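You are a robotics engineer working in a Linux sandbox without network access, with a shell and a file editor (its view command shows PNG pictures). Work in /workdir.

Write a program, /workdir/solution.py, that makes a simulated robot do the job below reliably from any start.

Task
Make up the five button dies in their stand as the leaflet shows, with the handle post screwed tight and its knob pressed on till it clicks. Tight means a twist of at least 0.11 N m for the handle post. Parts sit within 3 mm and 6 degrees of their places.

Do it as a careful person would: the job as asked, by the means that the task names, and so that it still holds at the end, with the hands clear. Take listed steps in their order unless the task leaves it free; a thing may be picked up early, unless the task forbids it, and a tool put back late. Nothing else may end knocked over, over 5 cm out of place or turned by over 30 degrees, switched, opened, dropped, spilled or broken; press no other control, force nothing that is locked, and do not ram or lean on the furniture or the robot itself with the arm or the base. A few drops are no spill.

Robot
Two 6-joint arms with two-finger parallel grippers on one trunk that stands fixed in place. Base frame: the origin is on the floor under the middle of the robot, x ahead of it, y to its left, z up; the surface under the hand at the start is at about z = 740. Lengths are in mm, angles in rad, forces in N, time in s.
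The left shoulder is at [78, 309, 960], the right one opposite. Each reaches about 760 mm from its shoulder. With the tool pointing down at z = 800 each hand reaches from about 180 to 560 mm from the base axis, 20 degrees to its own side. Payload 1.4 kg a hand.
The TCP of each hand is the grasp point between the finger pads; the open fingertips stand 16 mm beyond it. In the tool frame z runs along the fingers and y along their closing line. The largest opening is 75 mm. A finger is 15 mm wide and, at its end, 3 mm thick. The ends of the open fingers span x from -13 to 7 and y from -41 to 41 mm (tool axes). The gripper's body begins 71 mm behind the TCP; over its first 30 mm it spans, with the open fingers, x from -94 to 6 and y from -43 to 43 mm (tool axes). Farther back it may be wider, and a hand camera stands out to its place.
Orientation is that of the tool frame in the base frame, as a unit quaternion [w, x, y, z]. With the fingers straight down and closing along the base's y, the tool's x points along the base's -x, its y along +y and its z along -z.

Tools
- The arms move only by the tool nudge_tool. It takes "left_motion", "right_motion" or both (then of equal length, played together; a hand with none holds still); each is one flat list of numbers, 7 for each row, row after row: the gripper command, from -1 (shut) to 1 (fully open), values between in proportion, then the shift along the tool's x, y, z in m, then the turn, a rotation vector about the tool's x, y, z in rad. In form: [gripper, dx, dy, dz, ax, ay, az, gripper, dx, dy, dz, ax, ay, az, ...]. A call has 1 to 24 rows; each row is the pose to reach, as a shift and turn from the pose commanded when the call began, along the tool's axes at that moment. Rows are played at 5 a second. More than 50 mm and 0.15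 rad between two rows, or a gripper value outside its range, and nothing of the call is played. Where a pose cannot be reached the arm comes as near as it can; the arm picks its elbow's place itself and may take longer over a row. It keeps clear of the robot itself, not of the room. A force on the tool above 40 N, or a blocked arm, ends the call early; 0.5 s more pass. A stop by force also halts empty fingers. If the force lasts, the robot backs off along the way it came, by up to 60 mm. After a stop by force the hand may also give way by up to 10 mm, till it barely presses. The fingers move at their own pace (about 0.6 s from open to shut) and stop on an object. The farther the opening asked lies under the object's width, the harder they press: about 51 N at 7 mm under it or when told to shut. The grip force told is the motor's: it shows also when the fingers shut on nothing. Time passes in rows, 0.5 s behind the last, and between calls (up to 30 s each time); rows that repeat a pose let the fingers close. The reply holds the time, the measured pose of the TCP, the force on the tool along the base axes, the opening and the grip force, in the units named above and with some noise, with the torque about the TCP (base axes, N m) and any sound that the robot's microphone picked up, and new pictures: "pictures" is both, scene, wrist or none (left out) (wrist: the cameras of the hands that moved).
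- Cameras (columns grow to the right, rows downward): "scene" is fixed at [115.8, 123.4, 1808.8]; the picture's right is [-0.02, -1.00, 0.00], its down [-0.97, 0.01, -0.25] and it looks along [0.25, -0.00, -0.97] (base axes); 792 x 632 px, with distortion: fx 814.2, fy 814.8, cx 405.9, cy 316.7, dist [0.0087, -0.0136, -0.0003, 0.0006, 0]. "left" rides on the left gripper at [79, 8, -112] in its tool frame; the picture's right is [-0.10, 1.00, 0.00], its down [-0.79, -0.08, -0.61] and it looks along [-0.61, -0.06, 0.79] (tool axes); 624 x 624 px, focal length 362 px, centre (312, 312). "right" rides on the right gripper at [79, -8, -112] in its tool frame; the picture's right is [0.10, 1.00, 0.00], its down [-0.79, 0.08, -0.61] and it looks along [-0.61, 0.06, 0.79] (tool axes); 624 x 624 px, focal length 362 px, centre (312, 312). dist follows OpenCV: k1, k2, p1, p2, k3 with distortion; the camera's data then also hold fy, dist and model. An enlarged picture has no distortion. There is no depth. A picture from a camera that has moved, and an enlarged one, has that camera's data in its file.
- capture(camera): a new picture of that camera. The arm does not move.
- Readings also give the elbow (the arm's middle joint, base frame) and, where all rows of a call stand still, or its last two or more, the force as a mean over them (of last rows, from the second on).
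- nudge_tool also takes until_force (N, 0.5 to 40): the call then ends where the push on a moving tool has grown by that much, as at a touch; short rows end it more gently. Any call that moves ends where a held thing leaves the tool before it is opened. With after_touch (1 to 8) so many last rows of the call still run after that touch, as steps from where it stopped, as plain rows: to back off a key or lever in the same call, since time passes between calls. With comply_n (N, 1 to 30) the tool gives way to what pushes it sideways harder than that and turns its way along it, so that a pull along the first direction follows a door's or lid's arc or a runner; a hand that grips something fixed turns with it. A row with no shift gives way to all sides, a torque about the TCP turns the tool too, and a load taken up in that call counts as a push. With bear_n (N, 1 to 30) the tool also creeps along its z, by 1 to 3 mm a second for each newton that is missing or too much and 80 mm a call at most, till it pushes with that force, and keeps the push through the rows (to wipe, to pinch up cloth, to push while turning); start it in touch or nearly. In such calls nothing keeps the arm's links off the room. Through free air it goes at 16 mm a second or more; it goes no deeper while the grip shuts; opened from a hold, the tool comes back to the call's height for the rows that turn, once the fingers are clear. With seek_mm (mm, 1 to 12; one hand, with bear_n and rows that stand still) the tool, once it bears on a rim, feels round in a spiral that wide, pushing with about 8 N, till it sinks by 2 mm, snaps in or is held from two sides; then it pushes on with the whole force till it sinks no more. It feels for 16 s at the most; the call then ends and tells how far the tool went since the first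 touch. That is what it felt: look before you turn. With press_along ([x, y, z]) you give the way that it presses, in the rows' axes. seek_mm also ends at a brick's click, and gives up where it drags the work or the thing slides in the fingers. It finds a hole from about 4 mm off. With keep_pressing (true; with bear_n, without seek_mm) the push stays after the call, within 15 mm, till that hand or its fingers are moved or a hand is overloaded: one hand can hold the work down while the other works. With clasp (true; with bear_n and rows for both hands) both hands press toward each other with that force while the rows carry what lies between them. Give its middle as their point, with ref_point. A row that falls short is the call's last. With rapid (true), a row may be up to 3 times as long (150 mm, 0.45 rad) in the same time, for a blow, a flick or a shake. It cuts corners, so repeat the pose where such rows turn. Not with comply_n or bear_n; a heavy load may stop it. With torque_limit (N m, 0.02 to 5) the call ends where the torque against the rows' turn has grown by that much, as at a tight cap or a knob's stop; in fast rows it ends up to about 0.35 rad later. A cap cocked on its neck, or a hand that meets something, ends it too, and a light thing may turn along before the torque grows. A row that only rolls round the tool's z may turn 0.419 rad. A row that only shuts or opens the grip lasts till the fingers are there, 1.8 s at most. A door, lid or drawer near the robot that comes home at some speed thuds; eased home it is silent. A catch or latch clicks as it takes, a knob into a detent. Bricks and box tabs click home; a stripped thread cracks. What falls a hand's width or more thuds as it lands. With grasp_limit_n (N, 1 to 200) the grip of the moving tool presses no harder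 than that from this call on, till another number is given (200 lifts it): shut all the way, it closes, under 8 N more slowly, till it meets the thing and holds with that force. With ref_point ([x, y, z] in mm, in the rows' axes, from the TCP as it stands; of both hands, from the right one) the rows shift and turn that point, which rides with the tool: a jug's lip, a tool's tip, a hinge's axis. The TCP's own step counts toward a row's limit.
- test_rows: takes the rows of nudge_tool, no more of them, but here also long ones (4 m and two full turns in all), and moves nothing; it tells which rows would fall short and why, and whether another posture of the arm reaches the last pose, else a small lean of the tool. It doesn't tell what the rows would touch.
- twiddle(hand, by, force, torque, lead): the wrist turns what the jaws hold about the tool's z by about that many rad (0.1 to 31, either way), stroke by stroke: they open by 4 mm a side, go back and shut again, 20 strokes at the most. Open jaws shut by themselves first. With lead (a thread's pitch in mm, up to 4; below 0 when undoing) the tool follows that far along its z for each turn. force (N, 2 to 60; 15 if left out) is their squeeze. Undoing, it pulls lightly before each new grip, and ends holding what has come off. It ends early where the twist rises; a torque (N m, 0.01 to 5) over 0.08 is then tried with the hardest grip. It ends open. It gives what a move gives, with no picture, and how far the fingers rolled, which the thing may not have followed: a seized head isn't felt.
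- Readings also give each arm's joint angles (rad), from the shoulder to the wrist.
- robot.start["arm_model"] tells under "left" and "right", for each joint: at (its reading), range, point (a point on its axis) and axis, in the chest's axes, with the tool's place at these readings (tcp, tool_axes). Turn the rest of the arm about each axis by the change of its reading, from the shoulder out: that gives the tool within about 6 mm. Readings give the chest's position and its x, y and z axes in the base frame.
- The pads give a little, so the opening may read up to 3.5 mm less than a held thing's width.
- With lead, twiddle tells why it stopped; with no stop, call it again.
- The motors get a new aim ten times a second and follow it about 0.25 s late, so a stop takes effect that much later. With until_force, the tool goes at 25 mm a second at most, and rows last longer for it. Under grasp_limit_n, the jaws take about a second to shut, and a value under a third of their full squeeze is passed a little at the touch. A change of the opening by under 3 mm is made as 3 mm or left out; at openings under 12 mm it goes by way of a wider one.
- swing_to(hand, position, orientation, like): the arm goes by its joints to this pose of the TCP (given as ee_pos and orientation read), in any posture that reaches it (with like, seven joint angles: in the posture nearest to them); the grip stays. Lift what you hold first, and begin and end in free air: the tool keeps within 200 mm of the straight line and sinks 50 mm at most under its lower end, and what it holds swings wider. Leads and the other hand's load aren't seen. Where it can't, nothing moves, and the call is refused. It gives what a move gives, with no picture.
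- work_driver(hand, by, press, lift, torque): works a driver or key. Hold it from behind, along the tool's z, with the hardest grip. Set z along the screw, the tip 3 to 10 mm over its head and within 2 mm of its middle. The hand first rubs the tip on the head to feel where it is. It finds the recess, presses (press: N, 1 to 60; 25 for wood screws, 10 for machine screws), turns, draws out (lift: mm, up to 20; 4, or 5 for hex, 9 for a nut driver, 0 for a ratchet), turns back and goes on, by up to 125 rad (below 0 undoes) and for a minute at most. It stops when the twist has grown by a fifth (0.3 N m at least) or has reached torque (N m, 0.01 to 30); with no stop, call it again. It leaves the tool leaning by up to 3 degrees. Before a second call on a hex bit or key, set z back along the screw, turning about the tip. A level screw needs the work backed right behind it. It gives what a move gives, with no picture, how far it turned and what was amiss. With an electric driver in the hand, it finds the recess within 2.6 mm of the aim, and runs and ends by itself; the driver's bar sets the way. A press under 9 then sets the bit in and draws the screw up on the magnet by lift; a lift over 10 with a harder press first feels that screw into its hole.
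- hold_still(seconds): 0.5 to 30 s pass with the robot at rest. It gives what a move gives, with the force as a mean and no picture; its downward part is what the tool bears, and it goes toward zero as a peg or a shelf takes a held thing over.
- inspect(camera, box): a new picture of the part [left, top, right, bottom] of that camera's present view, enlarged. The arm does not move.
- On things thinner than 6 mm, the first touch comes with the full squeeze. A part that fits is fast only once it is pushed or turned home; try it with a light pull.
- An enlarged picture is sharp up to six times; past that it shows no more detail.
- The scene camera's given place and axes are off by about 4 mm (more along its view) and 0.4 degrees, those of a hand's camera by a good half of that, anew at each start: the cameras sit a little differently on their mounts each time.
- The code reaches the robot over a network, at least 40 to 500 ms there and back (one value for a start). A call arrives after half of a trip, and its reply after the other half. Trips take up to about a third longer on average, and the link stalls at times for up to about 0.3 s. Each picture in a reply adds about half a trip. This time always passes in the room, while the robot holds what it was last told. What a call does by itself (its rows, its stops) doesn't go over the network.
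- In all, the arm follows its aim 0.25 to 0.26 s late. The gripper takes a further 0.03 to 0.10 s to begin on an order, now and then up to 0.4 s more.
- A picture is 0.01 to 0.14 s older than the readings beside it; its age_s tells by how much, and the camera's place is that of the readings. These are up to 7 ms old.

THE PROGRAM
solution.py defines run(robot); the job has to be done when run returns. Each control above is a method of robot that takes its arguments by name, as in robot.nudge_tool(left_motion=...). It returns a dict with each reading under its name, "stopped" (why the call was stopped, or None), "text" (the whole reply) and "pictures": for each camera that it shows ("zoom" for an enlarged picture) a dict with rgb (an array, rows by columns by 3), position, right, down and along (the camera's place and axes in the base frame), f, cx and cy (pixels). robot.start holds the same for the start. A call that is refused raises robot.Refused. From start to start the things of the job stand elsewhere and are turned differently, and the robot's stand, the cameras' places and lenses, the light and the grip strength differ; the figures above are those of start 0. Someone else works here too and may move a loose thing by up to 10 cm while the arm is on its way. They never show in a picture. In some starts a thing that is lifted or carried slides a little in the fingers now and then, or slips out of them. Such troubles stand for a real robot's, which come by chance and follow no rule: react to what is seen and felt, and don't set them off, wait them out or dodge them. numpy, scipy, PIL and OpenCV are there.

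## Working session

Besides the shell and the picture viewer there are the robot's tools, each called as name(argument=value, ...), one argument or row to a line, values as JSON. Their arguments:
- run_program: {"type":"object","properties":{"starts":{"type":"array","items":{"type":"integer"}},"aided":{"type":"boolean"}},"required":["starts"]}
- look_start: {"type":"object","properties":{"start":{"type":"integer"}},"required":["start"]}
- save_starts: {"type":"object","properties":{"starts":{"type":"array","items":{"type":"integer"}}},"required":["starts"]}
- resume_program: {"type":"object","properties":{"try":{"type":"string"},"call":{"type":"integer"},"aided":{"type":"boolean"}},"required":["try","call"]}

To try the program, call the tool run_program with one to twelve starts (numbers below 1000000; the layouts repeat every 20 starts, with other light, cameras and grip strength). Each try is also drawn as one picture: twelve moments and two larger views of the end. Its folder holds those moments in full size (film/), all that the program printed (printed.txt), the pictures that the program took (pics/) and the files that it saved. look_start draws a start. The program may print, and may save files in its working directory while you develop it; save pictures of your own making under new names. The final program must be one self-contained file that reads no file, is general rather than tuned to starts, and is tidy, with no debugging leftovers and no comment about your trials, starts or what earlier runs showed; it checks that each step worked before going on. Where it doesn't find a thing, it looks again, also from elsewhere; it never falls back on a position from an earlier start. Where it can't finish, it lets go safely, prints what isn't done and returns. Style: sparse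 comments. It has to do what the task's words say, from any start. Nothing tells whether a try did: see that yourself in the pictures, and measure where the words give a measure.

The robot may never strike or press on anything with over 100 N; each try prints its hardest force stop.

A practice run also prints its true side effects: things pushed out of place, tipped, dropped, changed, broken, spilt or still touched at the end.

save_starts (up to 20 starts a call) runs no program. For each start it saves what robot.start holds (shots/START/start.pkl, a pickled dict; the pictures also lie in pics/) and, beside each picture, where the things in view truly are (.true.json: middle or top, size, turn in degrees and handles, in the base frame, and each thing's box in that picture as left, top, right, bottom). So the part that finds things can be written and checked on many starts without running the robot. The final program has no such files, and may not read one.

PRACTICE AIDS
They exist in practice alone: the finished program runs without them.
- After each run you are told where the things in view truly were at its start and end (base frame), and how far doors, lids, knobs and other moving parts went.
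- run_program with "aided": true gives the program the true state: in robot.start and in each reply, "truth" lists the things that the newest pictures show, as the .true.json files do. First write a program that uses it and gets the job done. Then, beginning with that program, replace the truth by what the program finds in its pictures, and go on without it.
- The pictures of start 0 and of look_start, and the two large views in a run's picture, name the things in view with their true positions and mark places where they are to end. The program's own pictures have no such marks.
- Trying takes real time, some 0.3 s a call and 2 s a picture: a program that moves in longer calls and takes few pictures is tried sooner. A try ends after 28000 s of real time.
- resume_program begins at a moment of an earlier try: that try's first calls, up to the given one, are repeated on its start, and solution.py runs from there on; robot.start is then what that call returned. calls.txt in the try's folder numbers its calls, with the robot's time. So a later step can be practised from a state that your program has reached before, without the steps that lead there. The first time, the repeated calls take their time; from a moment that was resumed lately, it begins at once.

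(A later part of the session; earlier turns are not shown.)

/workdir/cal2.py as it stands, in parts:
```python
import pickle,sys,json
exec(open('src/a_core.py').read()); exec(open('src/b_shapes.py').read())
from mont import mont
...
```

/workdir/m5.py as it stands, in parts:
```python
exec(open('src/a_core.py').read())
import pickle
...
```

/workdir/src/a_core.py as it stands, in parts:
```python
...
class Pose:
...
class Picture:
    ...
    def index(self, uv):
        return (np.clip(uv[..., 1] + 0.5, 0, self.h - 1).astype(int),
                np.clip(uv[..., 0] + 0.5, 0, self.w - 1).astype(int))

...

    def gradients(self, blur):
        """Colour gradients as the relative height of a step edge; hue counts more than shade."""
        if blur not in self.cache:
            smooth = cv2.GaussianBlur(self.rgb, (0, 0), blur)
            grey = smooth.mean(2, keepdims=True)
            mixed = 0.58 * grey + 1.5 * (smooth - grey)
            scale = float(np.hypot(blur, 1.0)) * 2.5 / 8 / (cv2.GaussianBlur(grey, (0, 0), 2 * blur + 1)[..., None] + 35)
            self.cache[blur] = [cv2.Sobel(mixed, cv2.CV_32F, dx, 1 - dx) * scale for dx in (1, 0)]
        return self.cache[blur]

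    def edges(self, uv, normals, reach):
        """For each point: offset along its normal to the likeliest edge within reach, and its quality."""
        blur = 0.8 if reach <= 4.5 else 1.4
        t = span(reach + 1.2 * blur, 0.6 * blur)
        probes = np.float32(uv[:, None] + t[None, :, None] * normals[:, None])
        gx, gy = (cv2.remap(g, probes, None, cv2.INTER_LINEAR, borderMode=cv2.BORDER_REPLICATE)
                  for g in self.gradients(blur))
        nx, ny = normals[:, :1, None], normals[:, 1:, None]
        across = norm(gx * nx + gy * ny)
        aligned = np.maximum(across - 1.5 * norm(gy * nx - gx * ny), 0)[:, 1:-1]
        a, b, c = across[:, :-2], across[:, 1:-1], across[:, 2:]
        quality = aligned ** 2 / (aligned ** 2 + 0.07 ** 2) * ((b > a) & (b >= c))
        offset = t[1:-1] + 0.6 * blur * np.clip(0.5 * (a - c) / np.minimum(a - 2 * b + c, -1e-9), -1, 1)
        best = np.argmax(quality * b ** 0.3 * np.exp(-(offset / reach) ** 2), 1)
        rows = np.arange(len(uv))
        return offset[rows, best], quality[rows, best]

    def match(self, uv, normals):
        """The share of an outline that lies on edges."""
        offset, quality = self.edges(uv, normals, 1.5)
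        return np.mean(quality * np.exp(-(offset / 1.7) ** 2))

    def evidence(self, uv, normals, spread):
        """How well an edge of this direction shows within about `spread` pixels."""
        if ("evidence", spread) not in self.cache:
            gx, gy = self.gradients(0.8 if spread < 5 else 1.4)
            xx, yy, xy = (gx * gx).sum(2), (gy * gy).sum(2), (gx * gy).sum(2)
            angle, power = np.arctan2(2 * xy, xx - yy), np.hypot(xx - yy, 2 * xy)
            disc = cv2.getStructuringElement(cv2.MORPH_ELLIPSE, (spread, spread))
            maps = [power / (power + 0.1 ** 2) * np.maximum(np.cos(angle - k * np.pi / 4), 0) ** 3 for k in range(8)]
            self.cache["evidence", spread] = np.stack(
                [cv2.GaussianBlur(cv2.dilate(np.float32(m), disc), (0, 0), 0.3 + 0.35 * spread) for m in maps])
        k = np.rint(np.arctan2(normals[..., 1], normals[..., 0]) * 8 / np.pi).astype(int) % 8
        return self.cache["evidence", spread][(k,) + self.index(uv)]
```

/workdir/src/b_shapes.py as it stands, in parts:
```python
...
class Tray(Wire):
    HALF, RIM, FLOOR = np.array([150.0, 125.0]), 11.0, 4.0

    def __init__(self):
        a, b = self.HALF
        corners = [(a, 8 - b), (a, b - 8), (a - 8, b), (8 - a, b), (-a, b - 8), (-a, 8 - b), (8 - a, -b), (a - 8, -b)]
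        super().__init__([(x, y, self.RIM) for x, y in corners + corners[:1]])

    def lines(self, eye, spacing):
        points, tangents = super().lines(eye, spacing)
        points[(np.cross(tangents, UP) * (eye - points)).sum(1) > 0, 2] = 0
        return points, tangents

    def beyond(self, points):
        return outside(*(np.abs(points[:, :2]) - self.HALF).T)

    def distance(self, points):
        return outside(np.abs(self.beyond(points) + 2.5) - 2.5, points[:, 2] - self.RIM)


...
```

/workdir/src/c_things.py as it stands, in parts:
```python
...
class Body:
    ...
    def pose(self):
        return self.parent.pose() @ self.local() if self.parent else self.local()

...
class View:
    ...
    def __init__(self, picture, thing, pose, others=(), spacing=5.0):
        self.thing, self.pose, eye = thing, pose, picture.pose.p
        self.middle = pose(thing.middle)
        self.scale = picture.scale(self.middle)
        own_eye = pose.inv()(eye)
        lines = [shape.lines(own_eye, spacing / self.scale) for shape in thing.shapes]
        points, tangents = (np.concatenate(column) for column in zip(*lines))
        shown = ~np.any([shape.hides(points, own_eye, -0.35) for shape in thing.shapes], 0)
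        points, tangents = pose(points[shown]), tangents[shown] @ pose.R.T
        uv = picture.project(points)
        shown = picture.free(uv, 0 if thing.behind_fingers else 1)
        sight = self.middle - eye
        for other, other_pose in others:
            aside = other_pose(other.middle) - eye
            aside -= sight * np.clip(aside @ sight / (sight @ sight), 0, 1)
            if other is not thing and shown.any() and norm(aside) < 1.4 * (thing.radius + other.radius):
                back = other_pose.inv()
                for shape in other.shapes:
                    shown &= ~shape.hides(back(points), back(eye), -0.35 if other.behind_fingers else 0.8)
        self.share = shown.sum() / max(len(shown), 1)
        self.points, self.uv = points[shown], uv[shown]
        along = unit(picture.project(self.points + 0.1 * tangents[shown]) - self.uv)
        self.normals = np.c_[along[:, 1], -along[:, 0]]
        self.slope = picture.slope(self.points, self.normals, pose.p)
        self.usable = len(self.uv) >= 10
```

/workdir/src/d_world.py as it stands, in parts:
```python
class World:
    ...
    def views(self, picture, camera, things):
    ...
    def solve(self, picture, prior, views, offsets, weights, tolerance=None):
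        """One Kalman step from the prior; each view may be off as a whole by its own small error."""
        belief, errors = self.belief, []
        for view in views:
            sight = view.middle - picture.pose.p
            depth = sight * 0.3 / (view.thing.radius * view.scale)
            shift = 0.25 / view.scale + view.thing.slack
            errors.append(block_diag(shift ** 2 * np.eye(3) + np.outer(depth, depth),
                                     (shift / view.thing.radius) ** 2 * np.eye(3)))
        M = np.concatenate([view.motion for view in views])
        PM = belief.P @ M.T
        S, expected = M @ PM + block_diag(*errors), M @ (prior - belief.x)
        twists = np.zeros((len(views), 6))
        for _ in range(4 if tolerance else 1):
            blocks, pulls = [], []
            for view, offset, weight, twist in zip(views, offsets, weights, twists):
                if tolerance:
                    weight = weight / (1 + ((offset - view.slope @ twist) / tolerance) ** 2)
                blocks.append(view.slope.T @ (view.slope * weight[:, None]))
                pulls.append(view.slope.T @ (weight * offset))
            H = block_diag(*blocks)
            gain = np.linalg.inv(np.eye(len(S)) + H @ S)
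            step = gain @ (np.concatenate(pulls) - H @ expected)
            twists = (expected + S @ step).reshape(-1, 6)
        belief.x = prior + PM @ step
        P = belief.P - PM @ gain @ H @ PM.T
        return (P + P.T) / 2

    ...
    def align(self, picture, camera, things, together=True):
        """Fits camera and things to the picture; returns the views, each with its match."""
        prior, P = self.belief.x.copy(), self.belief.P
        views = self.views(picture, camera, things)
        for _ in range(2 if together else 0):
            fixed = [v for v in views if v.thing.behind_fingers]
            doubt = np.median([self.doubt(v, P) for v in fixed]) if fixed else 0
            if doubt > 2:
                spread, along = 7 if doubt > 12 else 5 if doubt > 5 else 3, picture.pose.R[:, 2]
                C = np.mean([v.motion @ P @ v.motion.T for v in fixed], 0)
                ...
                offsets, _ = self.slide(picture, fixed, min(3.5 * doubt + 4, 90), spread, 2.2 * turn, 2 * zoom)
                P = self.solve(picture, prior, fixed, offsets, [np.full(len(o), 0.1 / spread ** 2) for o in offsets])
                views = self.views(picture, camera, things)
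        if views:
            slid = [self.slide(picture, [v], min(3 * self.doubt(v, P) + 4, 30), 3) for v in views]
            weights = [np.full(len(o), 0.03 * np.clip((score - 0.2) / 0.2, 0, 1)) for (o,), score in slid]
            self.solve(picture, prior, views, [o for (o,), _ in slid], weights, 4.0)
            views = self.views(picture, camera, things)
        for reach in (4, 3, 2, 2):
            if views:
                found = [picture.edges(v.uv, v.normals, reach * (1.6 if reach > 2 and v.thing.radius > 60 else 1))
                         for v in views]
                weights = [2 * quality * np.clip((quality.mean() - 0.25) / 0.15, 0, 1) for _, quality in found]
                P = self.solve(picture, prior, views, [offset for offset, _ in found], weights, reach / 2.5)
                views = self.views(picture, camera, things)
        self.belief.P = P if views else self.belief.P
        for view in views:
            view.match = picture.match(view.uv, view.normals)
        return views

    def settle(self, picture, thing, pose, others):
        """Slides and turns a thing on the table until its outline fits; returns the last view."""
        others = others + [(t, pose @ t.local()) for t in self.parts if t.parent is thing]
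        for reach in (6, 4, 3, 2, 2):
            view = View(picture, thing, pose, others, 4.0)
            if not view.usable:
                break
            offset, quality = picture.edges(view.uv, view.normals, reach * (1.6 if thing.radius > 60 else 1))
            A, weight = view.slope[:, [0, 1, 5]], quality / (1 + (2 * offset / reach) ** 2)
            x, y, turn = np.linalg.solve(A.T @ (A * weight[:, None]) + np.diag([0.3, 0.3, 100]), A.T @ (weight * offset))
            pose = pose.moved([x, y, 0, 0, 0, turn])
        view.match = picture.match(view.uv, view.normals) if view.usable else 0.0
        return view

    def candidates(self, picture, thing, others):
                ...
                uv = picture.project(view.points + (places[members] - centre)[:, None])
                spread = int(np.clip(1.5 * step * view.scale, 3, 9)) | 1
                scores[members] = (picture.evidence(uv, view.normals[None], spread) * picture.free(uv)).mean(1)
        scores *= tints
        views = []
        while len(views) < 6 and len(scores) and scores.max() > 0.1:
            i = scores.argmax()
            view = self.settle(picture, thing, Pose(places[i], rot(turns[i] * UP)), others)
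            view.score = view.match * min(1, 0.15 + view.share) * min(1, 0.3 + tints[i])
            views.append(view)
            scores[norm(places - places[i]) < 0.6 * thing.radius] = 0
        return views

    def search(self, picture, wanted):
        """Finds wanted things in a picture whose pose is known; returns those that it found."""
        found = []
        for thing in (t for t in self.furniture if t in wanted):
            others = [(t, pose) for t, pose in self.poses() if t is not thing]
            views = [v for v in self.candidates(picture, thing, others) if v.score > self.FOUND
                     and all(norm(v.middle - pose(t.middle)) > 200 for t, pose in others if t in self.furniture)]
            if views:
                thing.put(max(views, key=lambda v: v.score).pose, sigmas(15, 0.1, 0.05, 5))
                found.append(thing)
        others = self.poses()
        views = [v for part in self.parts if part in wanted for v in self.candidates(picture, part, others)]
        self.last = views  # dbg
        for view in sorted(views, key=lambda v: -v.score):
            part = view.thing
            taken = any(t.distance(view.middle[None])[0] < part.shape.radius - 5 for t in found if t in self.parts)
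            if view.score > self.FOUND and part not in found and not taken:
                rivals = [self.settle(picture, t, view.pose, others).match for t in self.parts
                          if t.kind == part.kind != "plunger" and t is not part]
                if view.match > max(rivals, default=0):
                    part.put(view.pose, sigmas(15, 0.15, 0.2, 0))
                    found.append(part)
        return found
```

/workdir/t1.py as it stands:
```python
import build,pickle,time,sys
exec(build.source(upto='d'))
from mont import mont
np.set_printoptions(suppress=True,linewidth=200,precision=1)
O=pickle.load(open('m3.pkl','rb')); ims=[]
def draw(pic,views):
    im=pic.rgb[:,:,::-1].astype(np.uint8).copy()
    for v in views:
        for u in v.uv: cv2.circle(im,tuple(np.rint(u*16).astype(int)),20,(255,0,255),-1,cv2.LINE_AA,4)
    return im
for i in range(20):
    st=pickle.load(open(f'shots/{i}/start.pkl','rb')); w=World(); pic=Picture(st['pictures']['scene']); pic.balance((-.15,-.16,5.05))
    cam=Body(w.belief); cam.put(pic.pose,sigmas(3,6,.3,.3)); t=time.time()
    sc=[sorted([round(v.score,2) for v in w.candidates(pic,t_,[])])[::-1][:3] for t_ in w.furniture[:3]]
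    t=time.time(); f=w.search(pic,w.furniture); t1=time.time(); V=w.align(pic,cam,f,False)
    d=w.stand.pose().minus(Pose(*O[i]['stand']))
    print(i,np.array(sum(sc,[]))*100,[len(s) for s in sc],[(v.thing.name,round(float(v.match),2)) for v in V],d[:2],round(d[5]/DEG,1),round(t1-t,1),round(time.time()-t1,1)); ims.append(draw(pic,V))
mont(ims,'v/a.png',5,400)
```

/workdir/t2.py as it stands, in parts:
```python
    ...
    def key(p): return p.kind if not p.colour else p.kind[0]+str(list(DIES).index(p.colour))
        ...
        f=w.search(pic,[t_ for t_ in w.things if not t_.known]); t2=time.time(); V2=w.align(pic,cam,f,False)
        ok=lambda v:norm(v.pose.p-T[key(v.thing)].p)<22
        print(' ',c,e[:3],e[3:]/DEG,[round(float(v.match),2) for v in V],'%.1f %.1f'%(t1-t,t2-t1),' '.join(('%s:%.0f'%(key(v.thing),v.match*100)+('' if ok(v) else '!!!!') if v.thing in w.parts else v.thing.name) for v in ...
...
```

```bash
cd /workdir && python3 - <<'E'
s=open('src/a_core.py').read()
s=s.replace('''    def gradients(self, blur):
        """Colour gradients as the relative height of a step edge; hue counts more than shade."""
        if blur not in self.cache:''','''    def gradients(self, blur, by_hue=False):
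        """Colour gradients as the relative height of a step edge."""
        if (blur, by_hue) not in self.cache:''')
s=s.replace("mixed = 0.58 * grey + 1.5 * (smooth - grey)","mixed = 0.1 * grey + 2.5 * (smooth - grey) if by_hue else 0.58 * grey + 1.5 * (smooth - grey)")
s=s.replace("self.cache[blur] = [cv2","self.cache[blur, by_hue] = [cv2").replace("return self.cache[blur]","return self.cache[blur, by_hue]")
s=s.replace("def edges(self, uv, normals, reach):","def edges(self, uv, normals, reach, by_hue=False):").replace("blur = 0.8 if reach <= 4.5 else 1.4","blur = 1.4 if by_hue or reach > 4.5 else 0.8").replace("for g in self.gradients(blur))","for g in self.gradients(blur, by_hue))")
old=s[s.index("    def match(self, uv"):s.index("    def evidence")]
s=s.replace(old,'')
open('src/a_core.py','w').write(s)
s=open('src/c_things.py').read()
s=s.replace("        self.thing, self.pose, eye = thing, pose, picture.pose.p","        self.picture, self.thing, self.pose, eye = picture, thing, pose, picture.pose.p")
s+='''
    def edges(self, reach):
        """Offsets to the picture's edges and their quality; a tray is told from the table by hue."""
        wide = 2 if reach > 2 and self.thing.radius > 60 else 1
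        return self.picture.edges(self.uv, self.normals, reach * wide, self.thing.name == "tray")

    def match(self):
        """The share of the outline that lies on edges."""
        if not self.usable:
            return 0.0
        offset, quality = self.edges(1.5)
        return float(np.mean(quality * np.exp(-(offset / 1.7) ** 2)))
'''
open('src/c_things.py','w').write(s)
s=open('src/d_world.py').read()
s=s.replace('''                found = [picture.edges(v.uv, v.normals, reach * (1.6 if reach > 2 and v.thing.radius > 60 else 1))
                         for v in views]
''','''                found = [view.edges(reach) for view in views]
''')
s=s.replace('''        for view in views:
            view.match = picture.match(view.uv, view.normals)
''','').replace("returns the views, each with its match.","returns their views.")
s=s.replace("picture.edges(view.uv, view.normals, reach * (1.6 if thing.radius > 60 else 1))","view.edges(reach)")
s=s.replace("        view.match = picture.match(view.uv, view.normals) if view.usable else 0.0\n","")
s=s.replace("view.match *","view.match() *").replace("others).match for","others).match() for").replace("view.match >","view.match() >")
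s=s.replace("for reach in (4, 3, 2, 2):","for reach in (5, 4, 3, 2, 2):")
open('src/d_world.py','w').write(s)
s=open('src/b_shapes.py').read()
s=s.replace("np.array([150.0, 125.0])","np.array([150.5, 125.5])")
open('src/b_shapes.py','w').write(s)
s=open('t2.py').read().replace('v.match','v.match()').replace("T[key(v.thing)].p","T.get(key(v.thing),Pose()).p")
open('t2.py','w').write(s)
E
export OPENBLAS_NUM_THREADS=1; python3 t2.py "range(10)" v/a.png > v/1.txt 2>&1 & python3 t2.py "range(10,20)" v/b.png > v/2.txt 2>&1; wait; cat v/1.txt v/2.txt | cut -c1-175
```

```text
0 [('stand', 0.8), ('leaflet', 0.85), ('tray', 0.73), ('tray', 0.69)]
  left [-4.   3.9  2.8] [ 0.1  0.3 -0.5] [0.69, 0.88] 0.4 1.8 s1:70 a0:69 p0:68 a2:69 s3:66 a4:62 p3:74 | false p0:37 knob:31 knob:27 | miss p2:19
  right [-6.4 -7.3 -3.2] [ 0.9 -0.3  0.7] [0.74, 0.77, 0.47] 0.4 1.1 s4:77 post:73 p1:69 p4:64 s0:64 a3:60 a1:44 knob:44 | false s4:38 s4:35 s4:31 | miss 
1 [('stand', 0.78), ('leaflet', 0.69), ('tray', 0.56), ('tray', 0.55)]
  left [ 3.7 16.3  1.8] [-0.9  0.1 -1. ] [0.66, 0.86, 0.47] 0.7 1.5 s1:71 p2:68 s3:70 a2:65 a0:64 a4:62 p0:67 | false a1:31 a4:26 a2:25 | miss 
  right [ 3.1 -2.2  1.4] [0.2 0.3 0.2] [0.8, 0.88, 0.79] 0.5 1.2 post:80 s4:80 s2:80 s0:59 p1:80 p4:68 a1:63 knob:60 | false s4:33 a3:30 s2:29 | miss a3:67
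2 [('leaflet', 0.63), ('tray', 0.72), ('tray', 0.63)]
  left [-5.3  1.6 -0.5] [ 0.2 -0.3 -0.5] [0.85, 0.86] 0.5 2.0 stand s1:77 a4:70 p0:71 p2:71 s3:73 a2:64 a0:66 | false a0:29 a2:28 a1:25 | miss 
  right [-4.6 -4.7  1.6] [0.2 0.1 0.2] [0.75, 0.68, 0.66] 0.5 1.1 s0:78 s4:76 post:76 s2:76 p1:74 a1:62 a3:60 knob:55 | false s2:34 s4:33 a1:26 | miss p4:24
3 [('stand', 0.8), ('leaflet', 0.74), ('tray', 0.51)]
  left [9.  3.4 7.4] [-0.1  1.  -1.1] [0.74, 0.96, 0.57] 0.5 1.7 s3:78 s1:73 a4:73 p2:73 p0:70 a0:68 a2:66 | false knob:36 knob:34 knob:33 | miss 
  right [-1.6 -2.5  8.7] [-0.8  0.1 -0.2] [0.78, 0.62] 0.3 1.6 tray s4:79 s2:75 p1:70 post:71 a1:64 p4:67 s0:75 | false a3:22 a1:20 a1:20 | miss a3:61
4 [('stand', 0.81), ('leaflet', 0.77), ('tray', 0.78), ('tray', 0.55)]
  left [-3.6  7.   3. ] [ 0.   0.3 -0.1] [0.72, 0.68, 0.88] 0.6 1.6 s1:69 p0:68 a0:65 p2:65 a4:63 s3:55 p3:78 a2:62 | false knob:46 knob:31 knob:31 | miss 
  right [-0.2  1.6  0.7] [0.2 0.3 0.5] [0.74, 0.58, 0.79] 0.5 1.1 s0:81 s4:75 p1:76 s2:76 post:73 a1:56 knob:58 a3:57 | false s4:36 a3:31 a1:30 | miss 
5 [('stand', 0.75), ('leaflet', 0.47), ('tray', 0.63), ('tray', 0.57)]
  left [-2.7 -0.3  2.9] [0.1 0.4 0. ] [0.75, 0.62, 0.88] 0.4 1.6 s1:84 a4:76 p0:74 p2:74 a0:71 s3:71 a2:67 | false knob:35 a3:32 knob:29 | miss 
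  right [-1.1 -2.9  2.1] [-0.1  0.1  0.5] [0.78, 0.87, 0.76] 0.5 1.2 s0:83 s4:78 post:76 p1:70 p4:69 a1:66 s2:81 knob:54 | false s4:36 knob:29 knob:27 | miss a3:59 a3:37
6 [('stand', 0.84), ('leaflet', 0.71), ('tray', 0.69), ('tray', 0.64)]
  left [4.2 2.3 4. ] [ 0.   0.4 -0.4] [0.72, 0.62, 0.87] 0.4 1.7 s1:79 a0:74 p0:70 p3:71 s3:69 a2:68 a4:69 p2:70 | false p0:40 knob:28 a2:26 | miss 
  right [-2.  -4.4 -1.4] [ 0.3 -0.4 -0.1] [0.65, 0.59, 0.77] 0.5 1.4 s0:79 s4:73 s2:74 post:72 p1:72 p4:67 a1:54 a3:55 knob:57 | false s4:28 s4:28 a1:27 | miss 
7 [('stand', 0.83), ('leaflet', 0.6), ('tray', 0.75), ('tray', 0.73)]
  left [3.6 9.2 2.8] [-0.2  0.4 -0.2] [0.69, 0.74, 0.85] 0.6 1.6 s1:80 s3:72 p3:75 p0:69 a4:69 a0:65 p2:70 a2:66 | false p0:38 knob:28 a2:25 | miss 
  right [-2.7  4.3 -2.5] [ 0.1 -0.5 -0.3] [0.6, 0.62, 0.73] 0.5 1.2 s4:72 s0:73 p1:68 p4:67 post:66 knob:55 a1:46 | false s4:42 a3:31 a3:29 | miss a3:41 s2:64 s2:28
8 [('leaflet', 0.64), ('tray', 0.74), ('tray', 0.67)]
  left [  5.  -10.4   2.5] [ 0.2  0.2 -0.2] [0.86, 0.9] 0.6 2.4 s1:84 p0:73 s3:73 a2:71 a4:71 a0:72 | false knob:33 post:30 p0:27 | miss 
  right [  6.1 -10.1   0.5] [0.4 0.3 0.2] [0.91, 0.82] 0.6 1.6 post:74 s4:75 s0:75 p1:72 s2:70 a3:48 | false s4:33 a3:28 a3:26 | miss a1:39 a1:20 knob:38 knob:15
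9 [('stand', 0.83), ('leaflet', 0.86), ('tray', 0.46)]
  left [-1.9  3.3  2. ] [-0.1  0.3 -0.1] [0.75, 0.58, 0.89] 0.4 1.9 s1:78 a0:71 s3:68 p2:68 a4:53 a2:67 p3:76 p0:70 | false p0:36 knob:25 knob:22 | miss 
  right [ 1.9  0.4 13.1] [-1.1  0.9  0.7] [0.86, 0.67] 0.4 1.3 s2:85 a1:56 p4:63 p1:67 post:64 | false s4:41 knob:27 s4:27 | miss a3:61 a3:34
10 [('stand', 0.8), ('leaflet', 0.79), ('tray', 0.74), ('tray', 0.7)]
  left [6.  4.9 2.5] [-0.   0.  -0.4] [0.65, 0.65, 0.84] 0.4 1.7 s1:71 a2:72 a0:70 p0:68 a4:67 s3:64 p3:66 | false p0:37 knob:30 knob:28 | miss 
  right [ 2.4 -1.3  0.6] [ 0.  -0.1 -0.2] [0.72, 0.84, 0.66] 0.4 1.1 s0:77 s4:74 p1:74 post:73 p4:68 a1:56 a3:49 knob:47 | false s4:34 knob:34 s4:32 | miss 
11 [('stand', 0.79), ('leaflet', 0.71), ('tray', 0.76), ('tray', 0.7)]
  left [-4.7  4.9  3.4] [0.4 0.  0.4] [0.78, 0.68, 0.86] 0.5 1.9 s1:82 p0:76 s3:77 a4:73 a0:70 a2:66 | false a1:34 knob:33 p2:32 | miss 
  right [-6.7 -3.7 -5.7] [ 0.9 -1.4  0.8] [0.72, 0.46] 1.0 1.2 s4:79 p4:69 post:76 s0:78 p1:70 a3:49 a1:51 knob:53 | false s4:32 s4:32 a3:28 | miss 
12 [('stand', 0.79), ('leaflet', 0.79), ('tray', 0.83), ('tray', 0.61)]
  left [-2.3  3.7  4.4] [0.1 0.3 0.2] [0.71, 0.8] 0.5 1.6 s1:77 a0:76 s3:73 p2:72 p3:71 a4:70 p0:80 | false p0:40 a4:31 a2:30 | miss 
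  right [ 1.2 -2.1  3.9] [-0.   0.3  0.2] [0.76, 0.63, 0.73] 0.4 1.2 s0:86 s4:83 s2:83 post:80 p1:78 knob:66 a3:65 p4:75 | false s4:34 s2:30 a3:29 | miss a1:42
13 [('stand', 0.82), ('leaflet', 0.81), ('tray', 0.8), ('tray', 0.68)]
  left [1.5 7.8 2.8] [-0.1  0.2 -0.3] [0.73, 0.82] 0.4 1.6 s1:80 s3:76 a2:71 a4:72 p0:73 a0:64 | false a1:27 a0:27 a4:27 | miss 
  right [-0.7 -0.7  1.1] [0.2 0.1 0.1] [0.66, 0.74, 0.68] 0.4 1.2 s0:79 s4:75 p1:76 post:71 p4:75 s2:72 a1:58 knob:59 | false s4:42 knob:34 p2:31 | miss 
14 [('stand', 0.83), ('leaflet', 0.69), ('tray', 0.86), ('tray', 0.78)]
  left [ -0.2 -22.1  -6.1] [ 3.  -0.9  0.2] [0.67, 0.77] 0.4 1.7 p2:76 p3:75 a4:70 a0:79 s3:76 | false p0:39 p0:36 a3:32 | miss s1:22
  right [-7.5 -6.2 -0.1] [ 0.1 -0.2 -0.7] [0.73, 0.81, 0.74, 0.76] 0.4 1.5 s4:79 s0:80 post:76 s2:76 p1:73 p4:65 a3:55 knob:55 a1:53 | false s4:41 s4:40 p0:35 | miss 
15 [('leaflet', 0.54), ('tray', 0.6)]
  left [-7.3 -2.7  5. ] [ 0.4  0.6 -0.4] [0.68, 0.84] 0.6 2.5 stand s3:83 p3:77 p0:77 p2:77 s1:51 a4:72 a2:42 | false a0:29 knob:28 a0:24 | miss 
  right [-11.7  -5.3  19.4] [-1.3  0.3  0.1] [0.75, 0.61] 0.3 1.9 s2:83 s4:74 a1:66 knob:93 p4:68 p1:69 s0:79 a3:33 post:58 | false knob:63 a3:27 s4:25 | miss 
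16 [('stand', 0.82), ('leaflet', 0.7), ('tray', 0.79), ('tray', 0.75)]
  left [-2.8  8.   4. ] [0.3 0.1 0.1] [0.72, 0.78] 0.5 1.6 a0:75 a4:75 p2:73 s1:83 p3:73 s3:73 | false p0:45 knob:34 knob:33 | miss 
  right [0.7 4.6 1. ] [0.1 0.2 0.2] [0.67, 0.77, 0.82, 0.79] 0.4 1.5 s0:80 p1:74 s4:76 p4:71 s2:74 post:71 a1:59 a3:53 knob:56 | false p4:59 p0:36 s2:34 | miss 
17 [('stand', 0.83), ('leaflet', 0.7), ('tray', 0.52)]
  left [ 5.8  2.7 14.1] [ 0.5  0.8 -0.9] [0.7, 0.45] 0.3 1.9 tray s3:66 s1:73 p2:67 a4:59 p0:66 a0:62 a2:61 p3:68 | false knob:36 knob:21 knob:20 | miss 
  right [  0.7 -10.9  -1.2] [ 0.1 -0.5  0.6] [0.72, 0.95, 0.54] 0.8 0.9 p4:71 post:71 p1:65 a1:57 s4:79 | false knob:36 p4:34 s4:30 | miss a3:40 a3:28 s2:27
18 [('stand', 0.79), ('leaflet', 0.81), ('tray', 0.82), ('tray', 0.62)]
  left [-4.   3.3  4.1] [0.2 0.5 0. ] [0.79, 0.6, 0.88] 0.5 1.6 s1:81 p0:76 a0:78 s3:77 a2:72 a4:70 p2:78 p3:86 | false knob:42 p0:41 s4:26 | miss 
  right [-6.5 -9.1 -1.1] [ 1.1 -0.5  0.9] [0.65, 0.63, 0.36] 0.6 1.1 s0:80 s4:78 post:78 p1:74 p4:70 s2:82 a1:59 a3:57 | false s4:33 s4:30 a3:30 | miss knob:38 knob:21 knob:5
19 [('leaflet', 0.69), ('tray', 0.72), ('tray', 0.67)]
  left [-2.8  4.  -4.1] [ 0.1 -0.4 -0.1] [0.78, 0.86, 0.92] 0.8 2.4 stand s2:79 p0:72 a3:67 a4:66 a2:57 a0:53 | false a0:51 a1:37 a1:36 | miss post:31
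  right [-11.9   0.4  -3. ] [ 0.6 -1.5 -0.1] [0.89, 0.8, 0.66, 0.41] 0.5 1.0 s4:75 post:70 p1:73 p4:66 s0:65 a1:54 | false s4:31 s4:25 s3:24 | miss knob:31 knob:21 knob:23 kno
```

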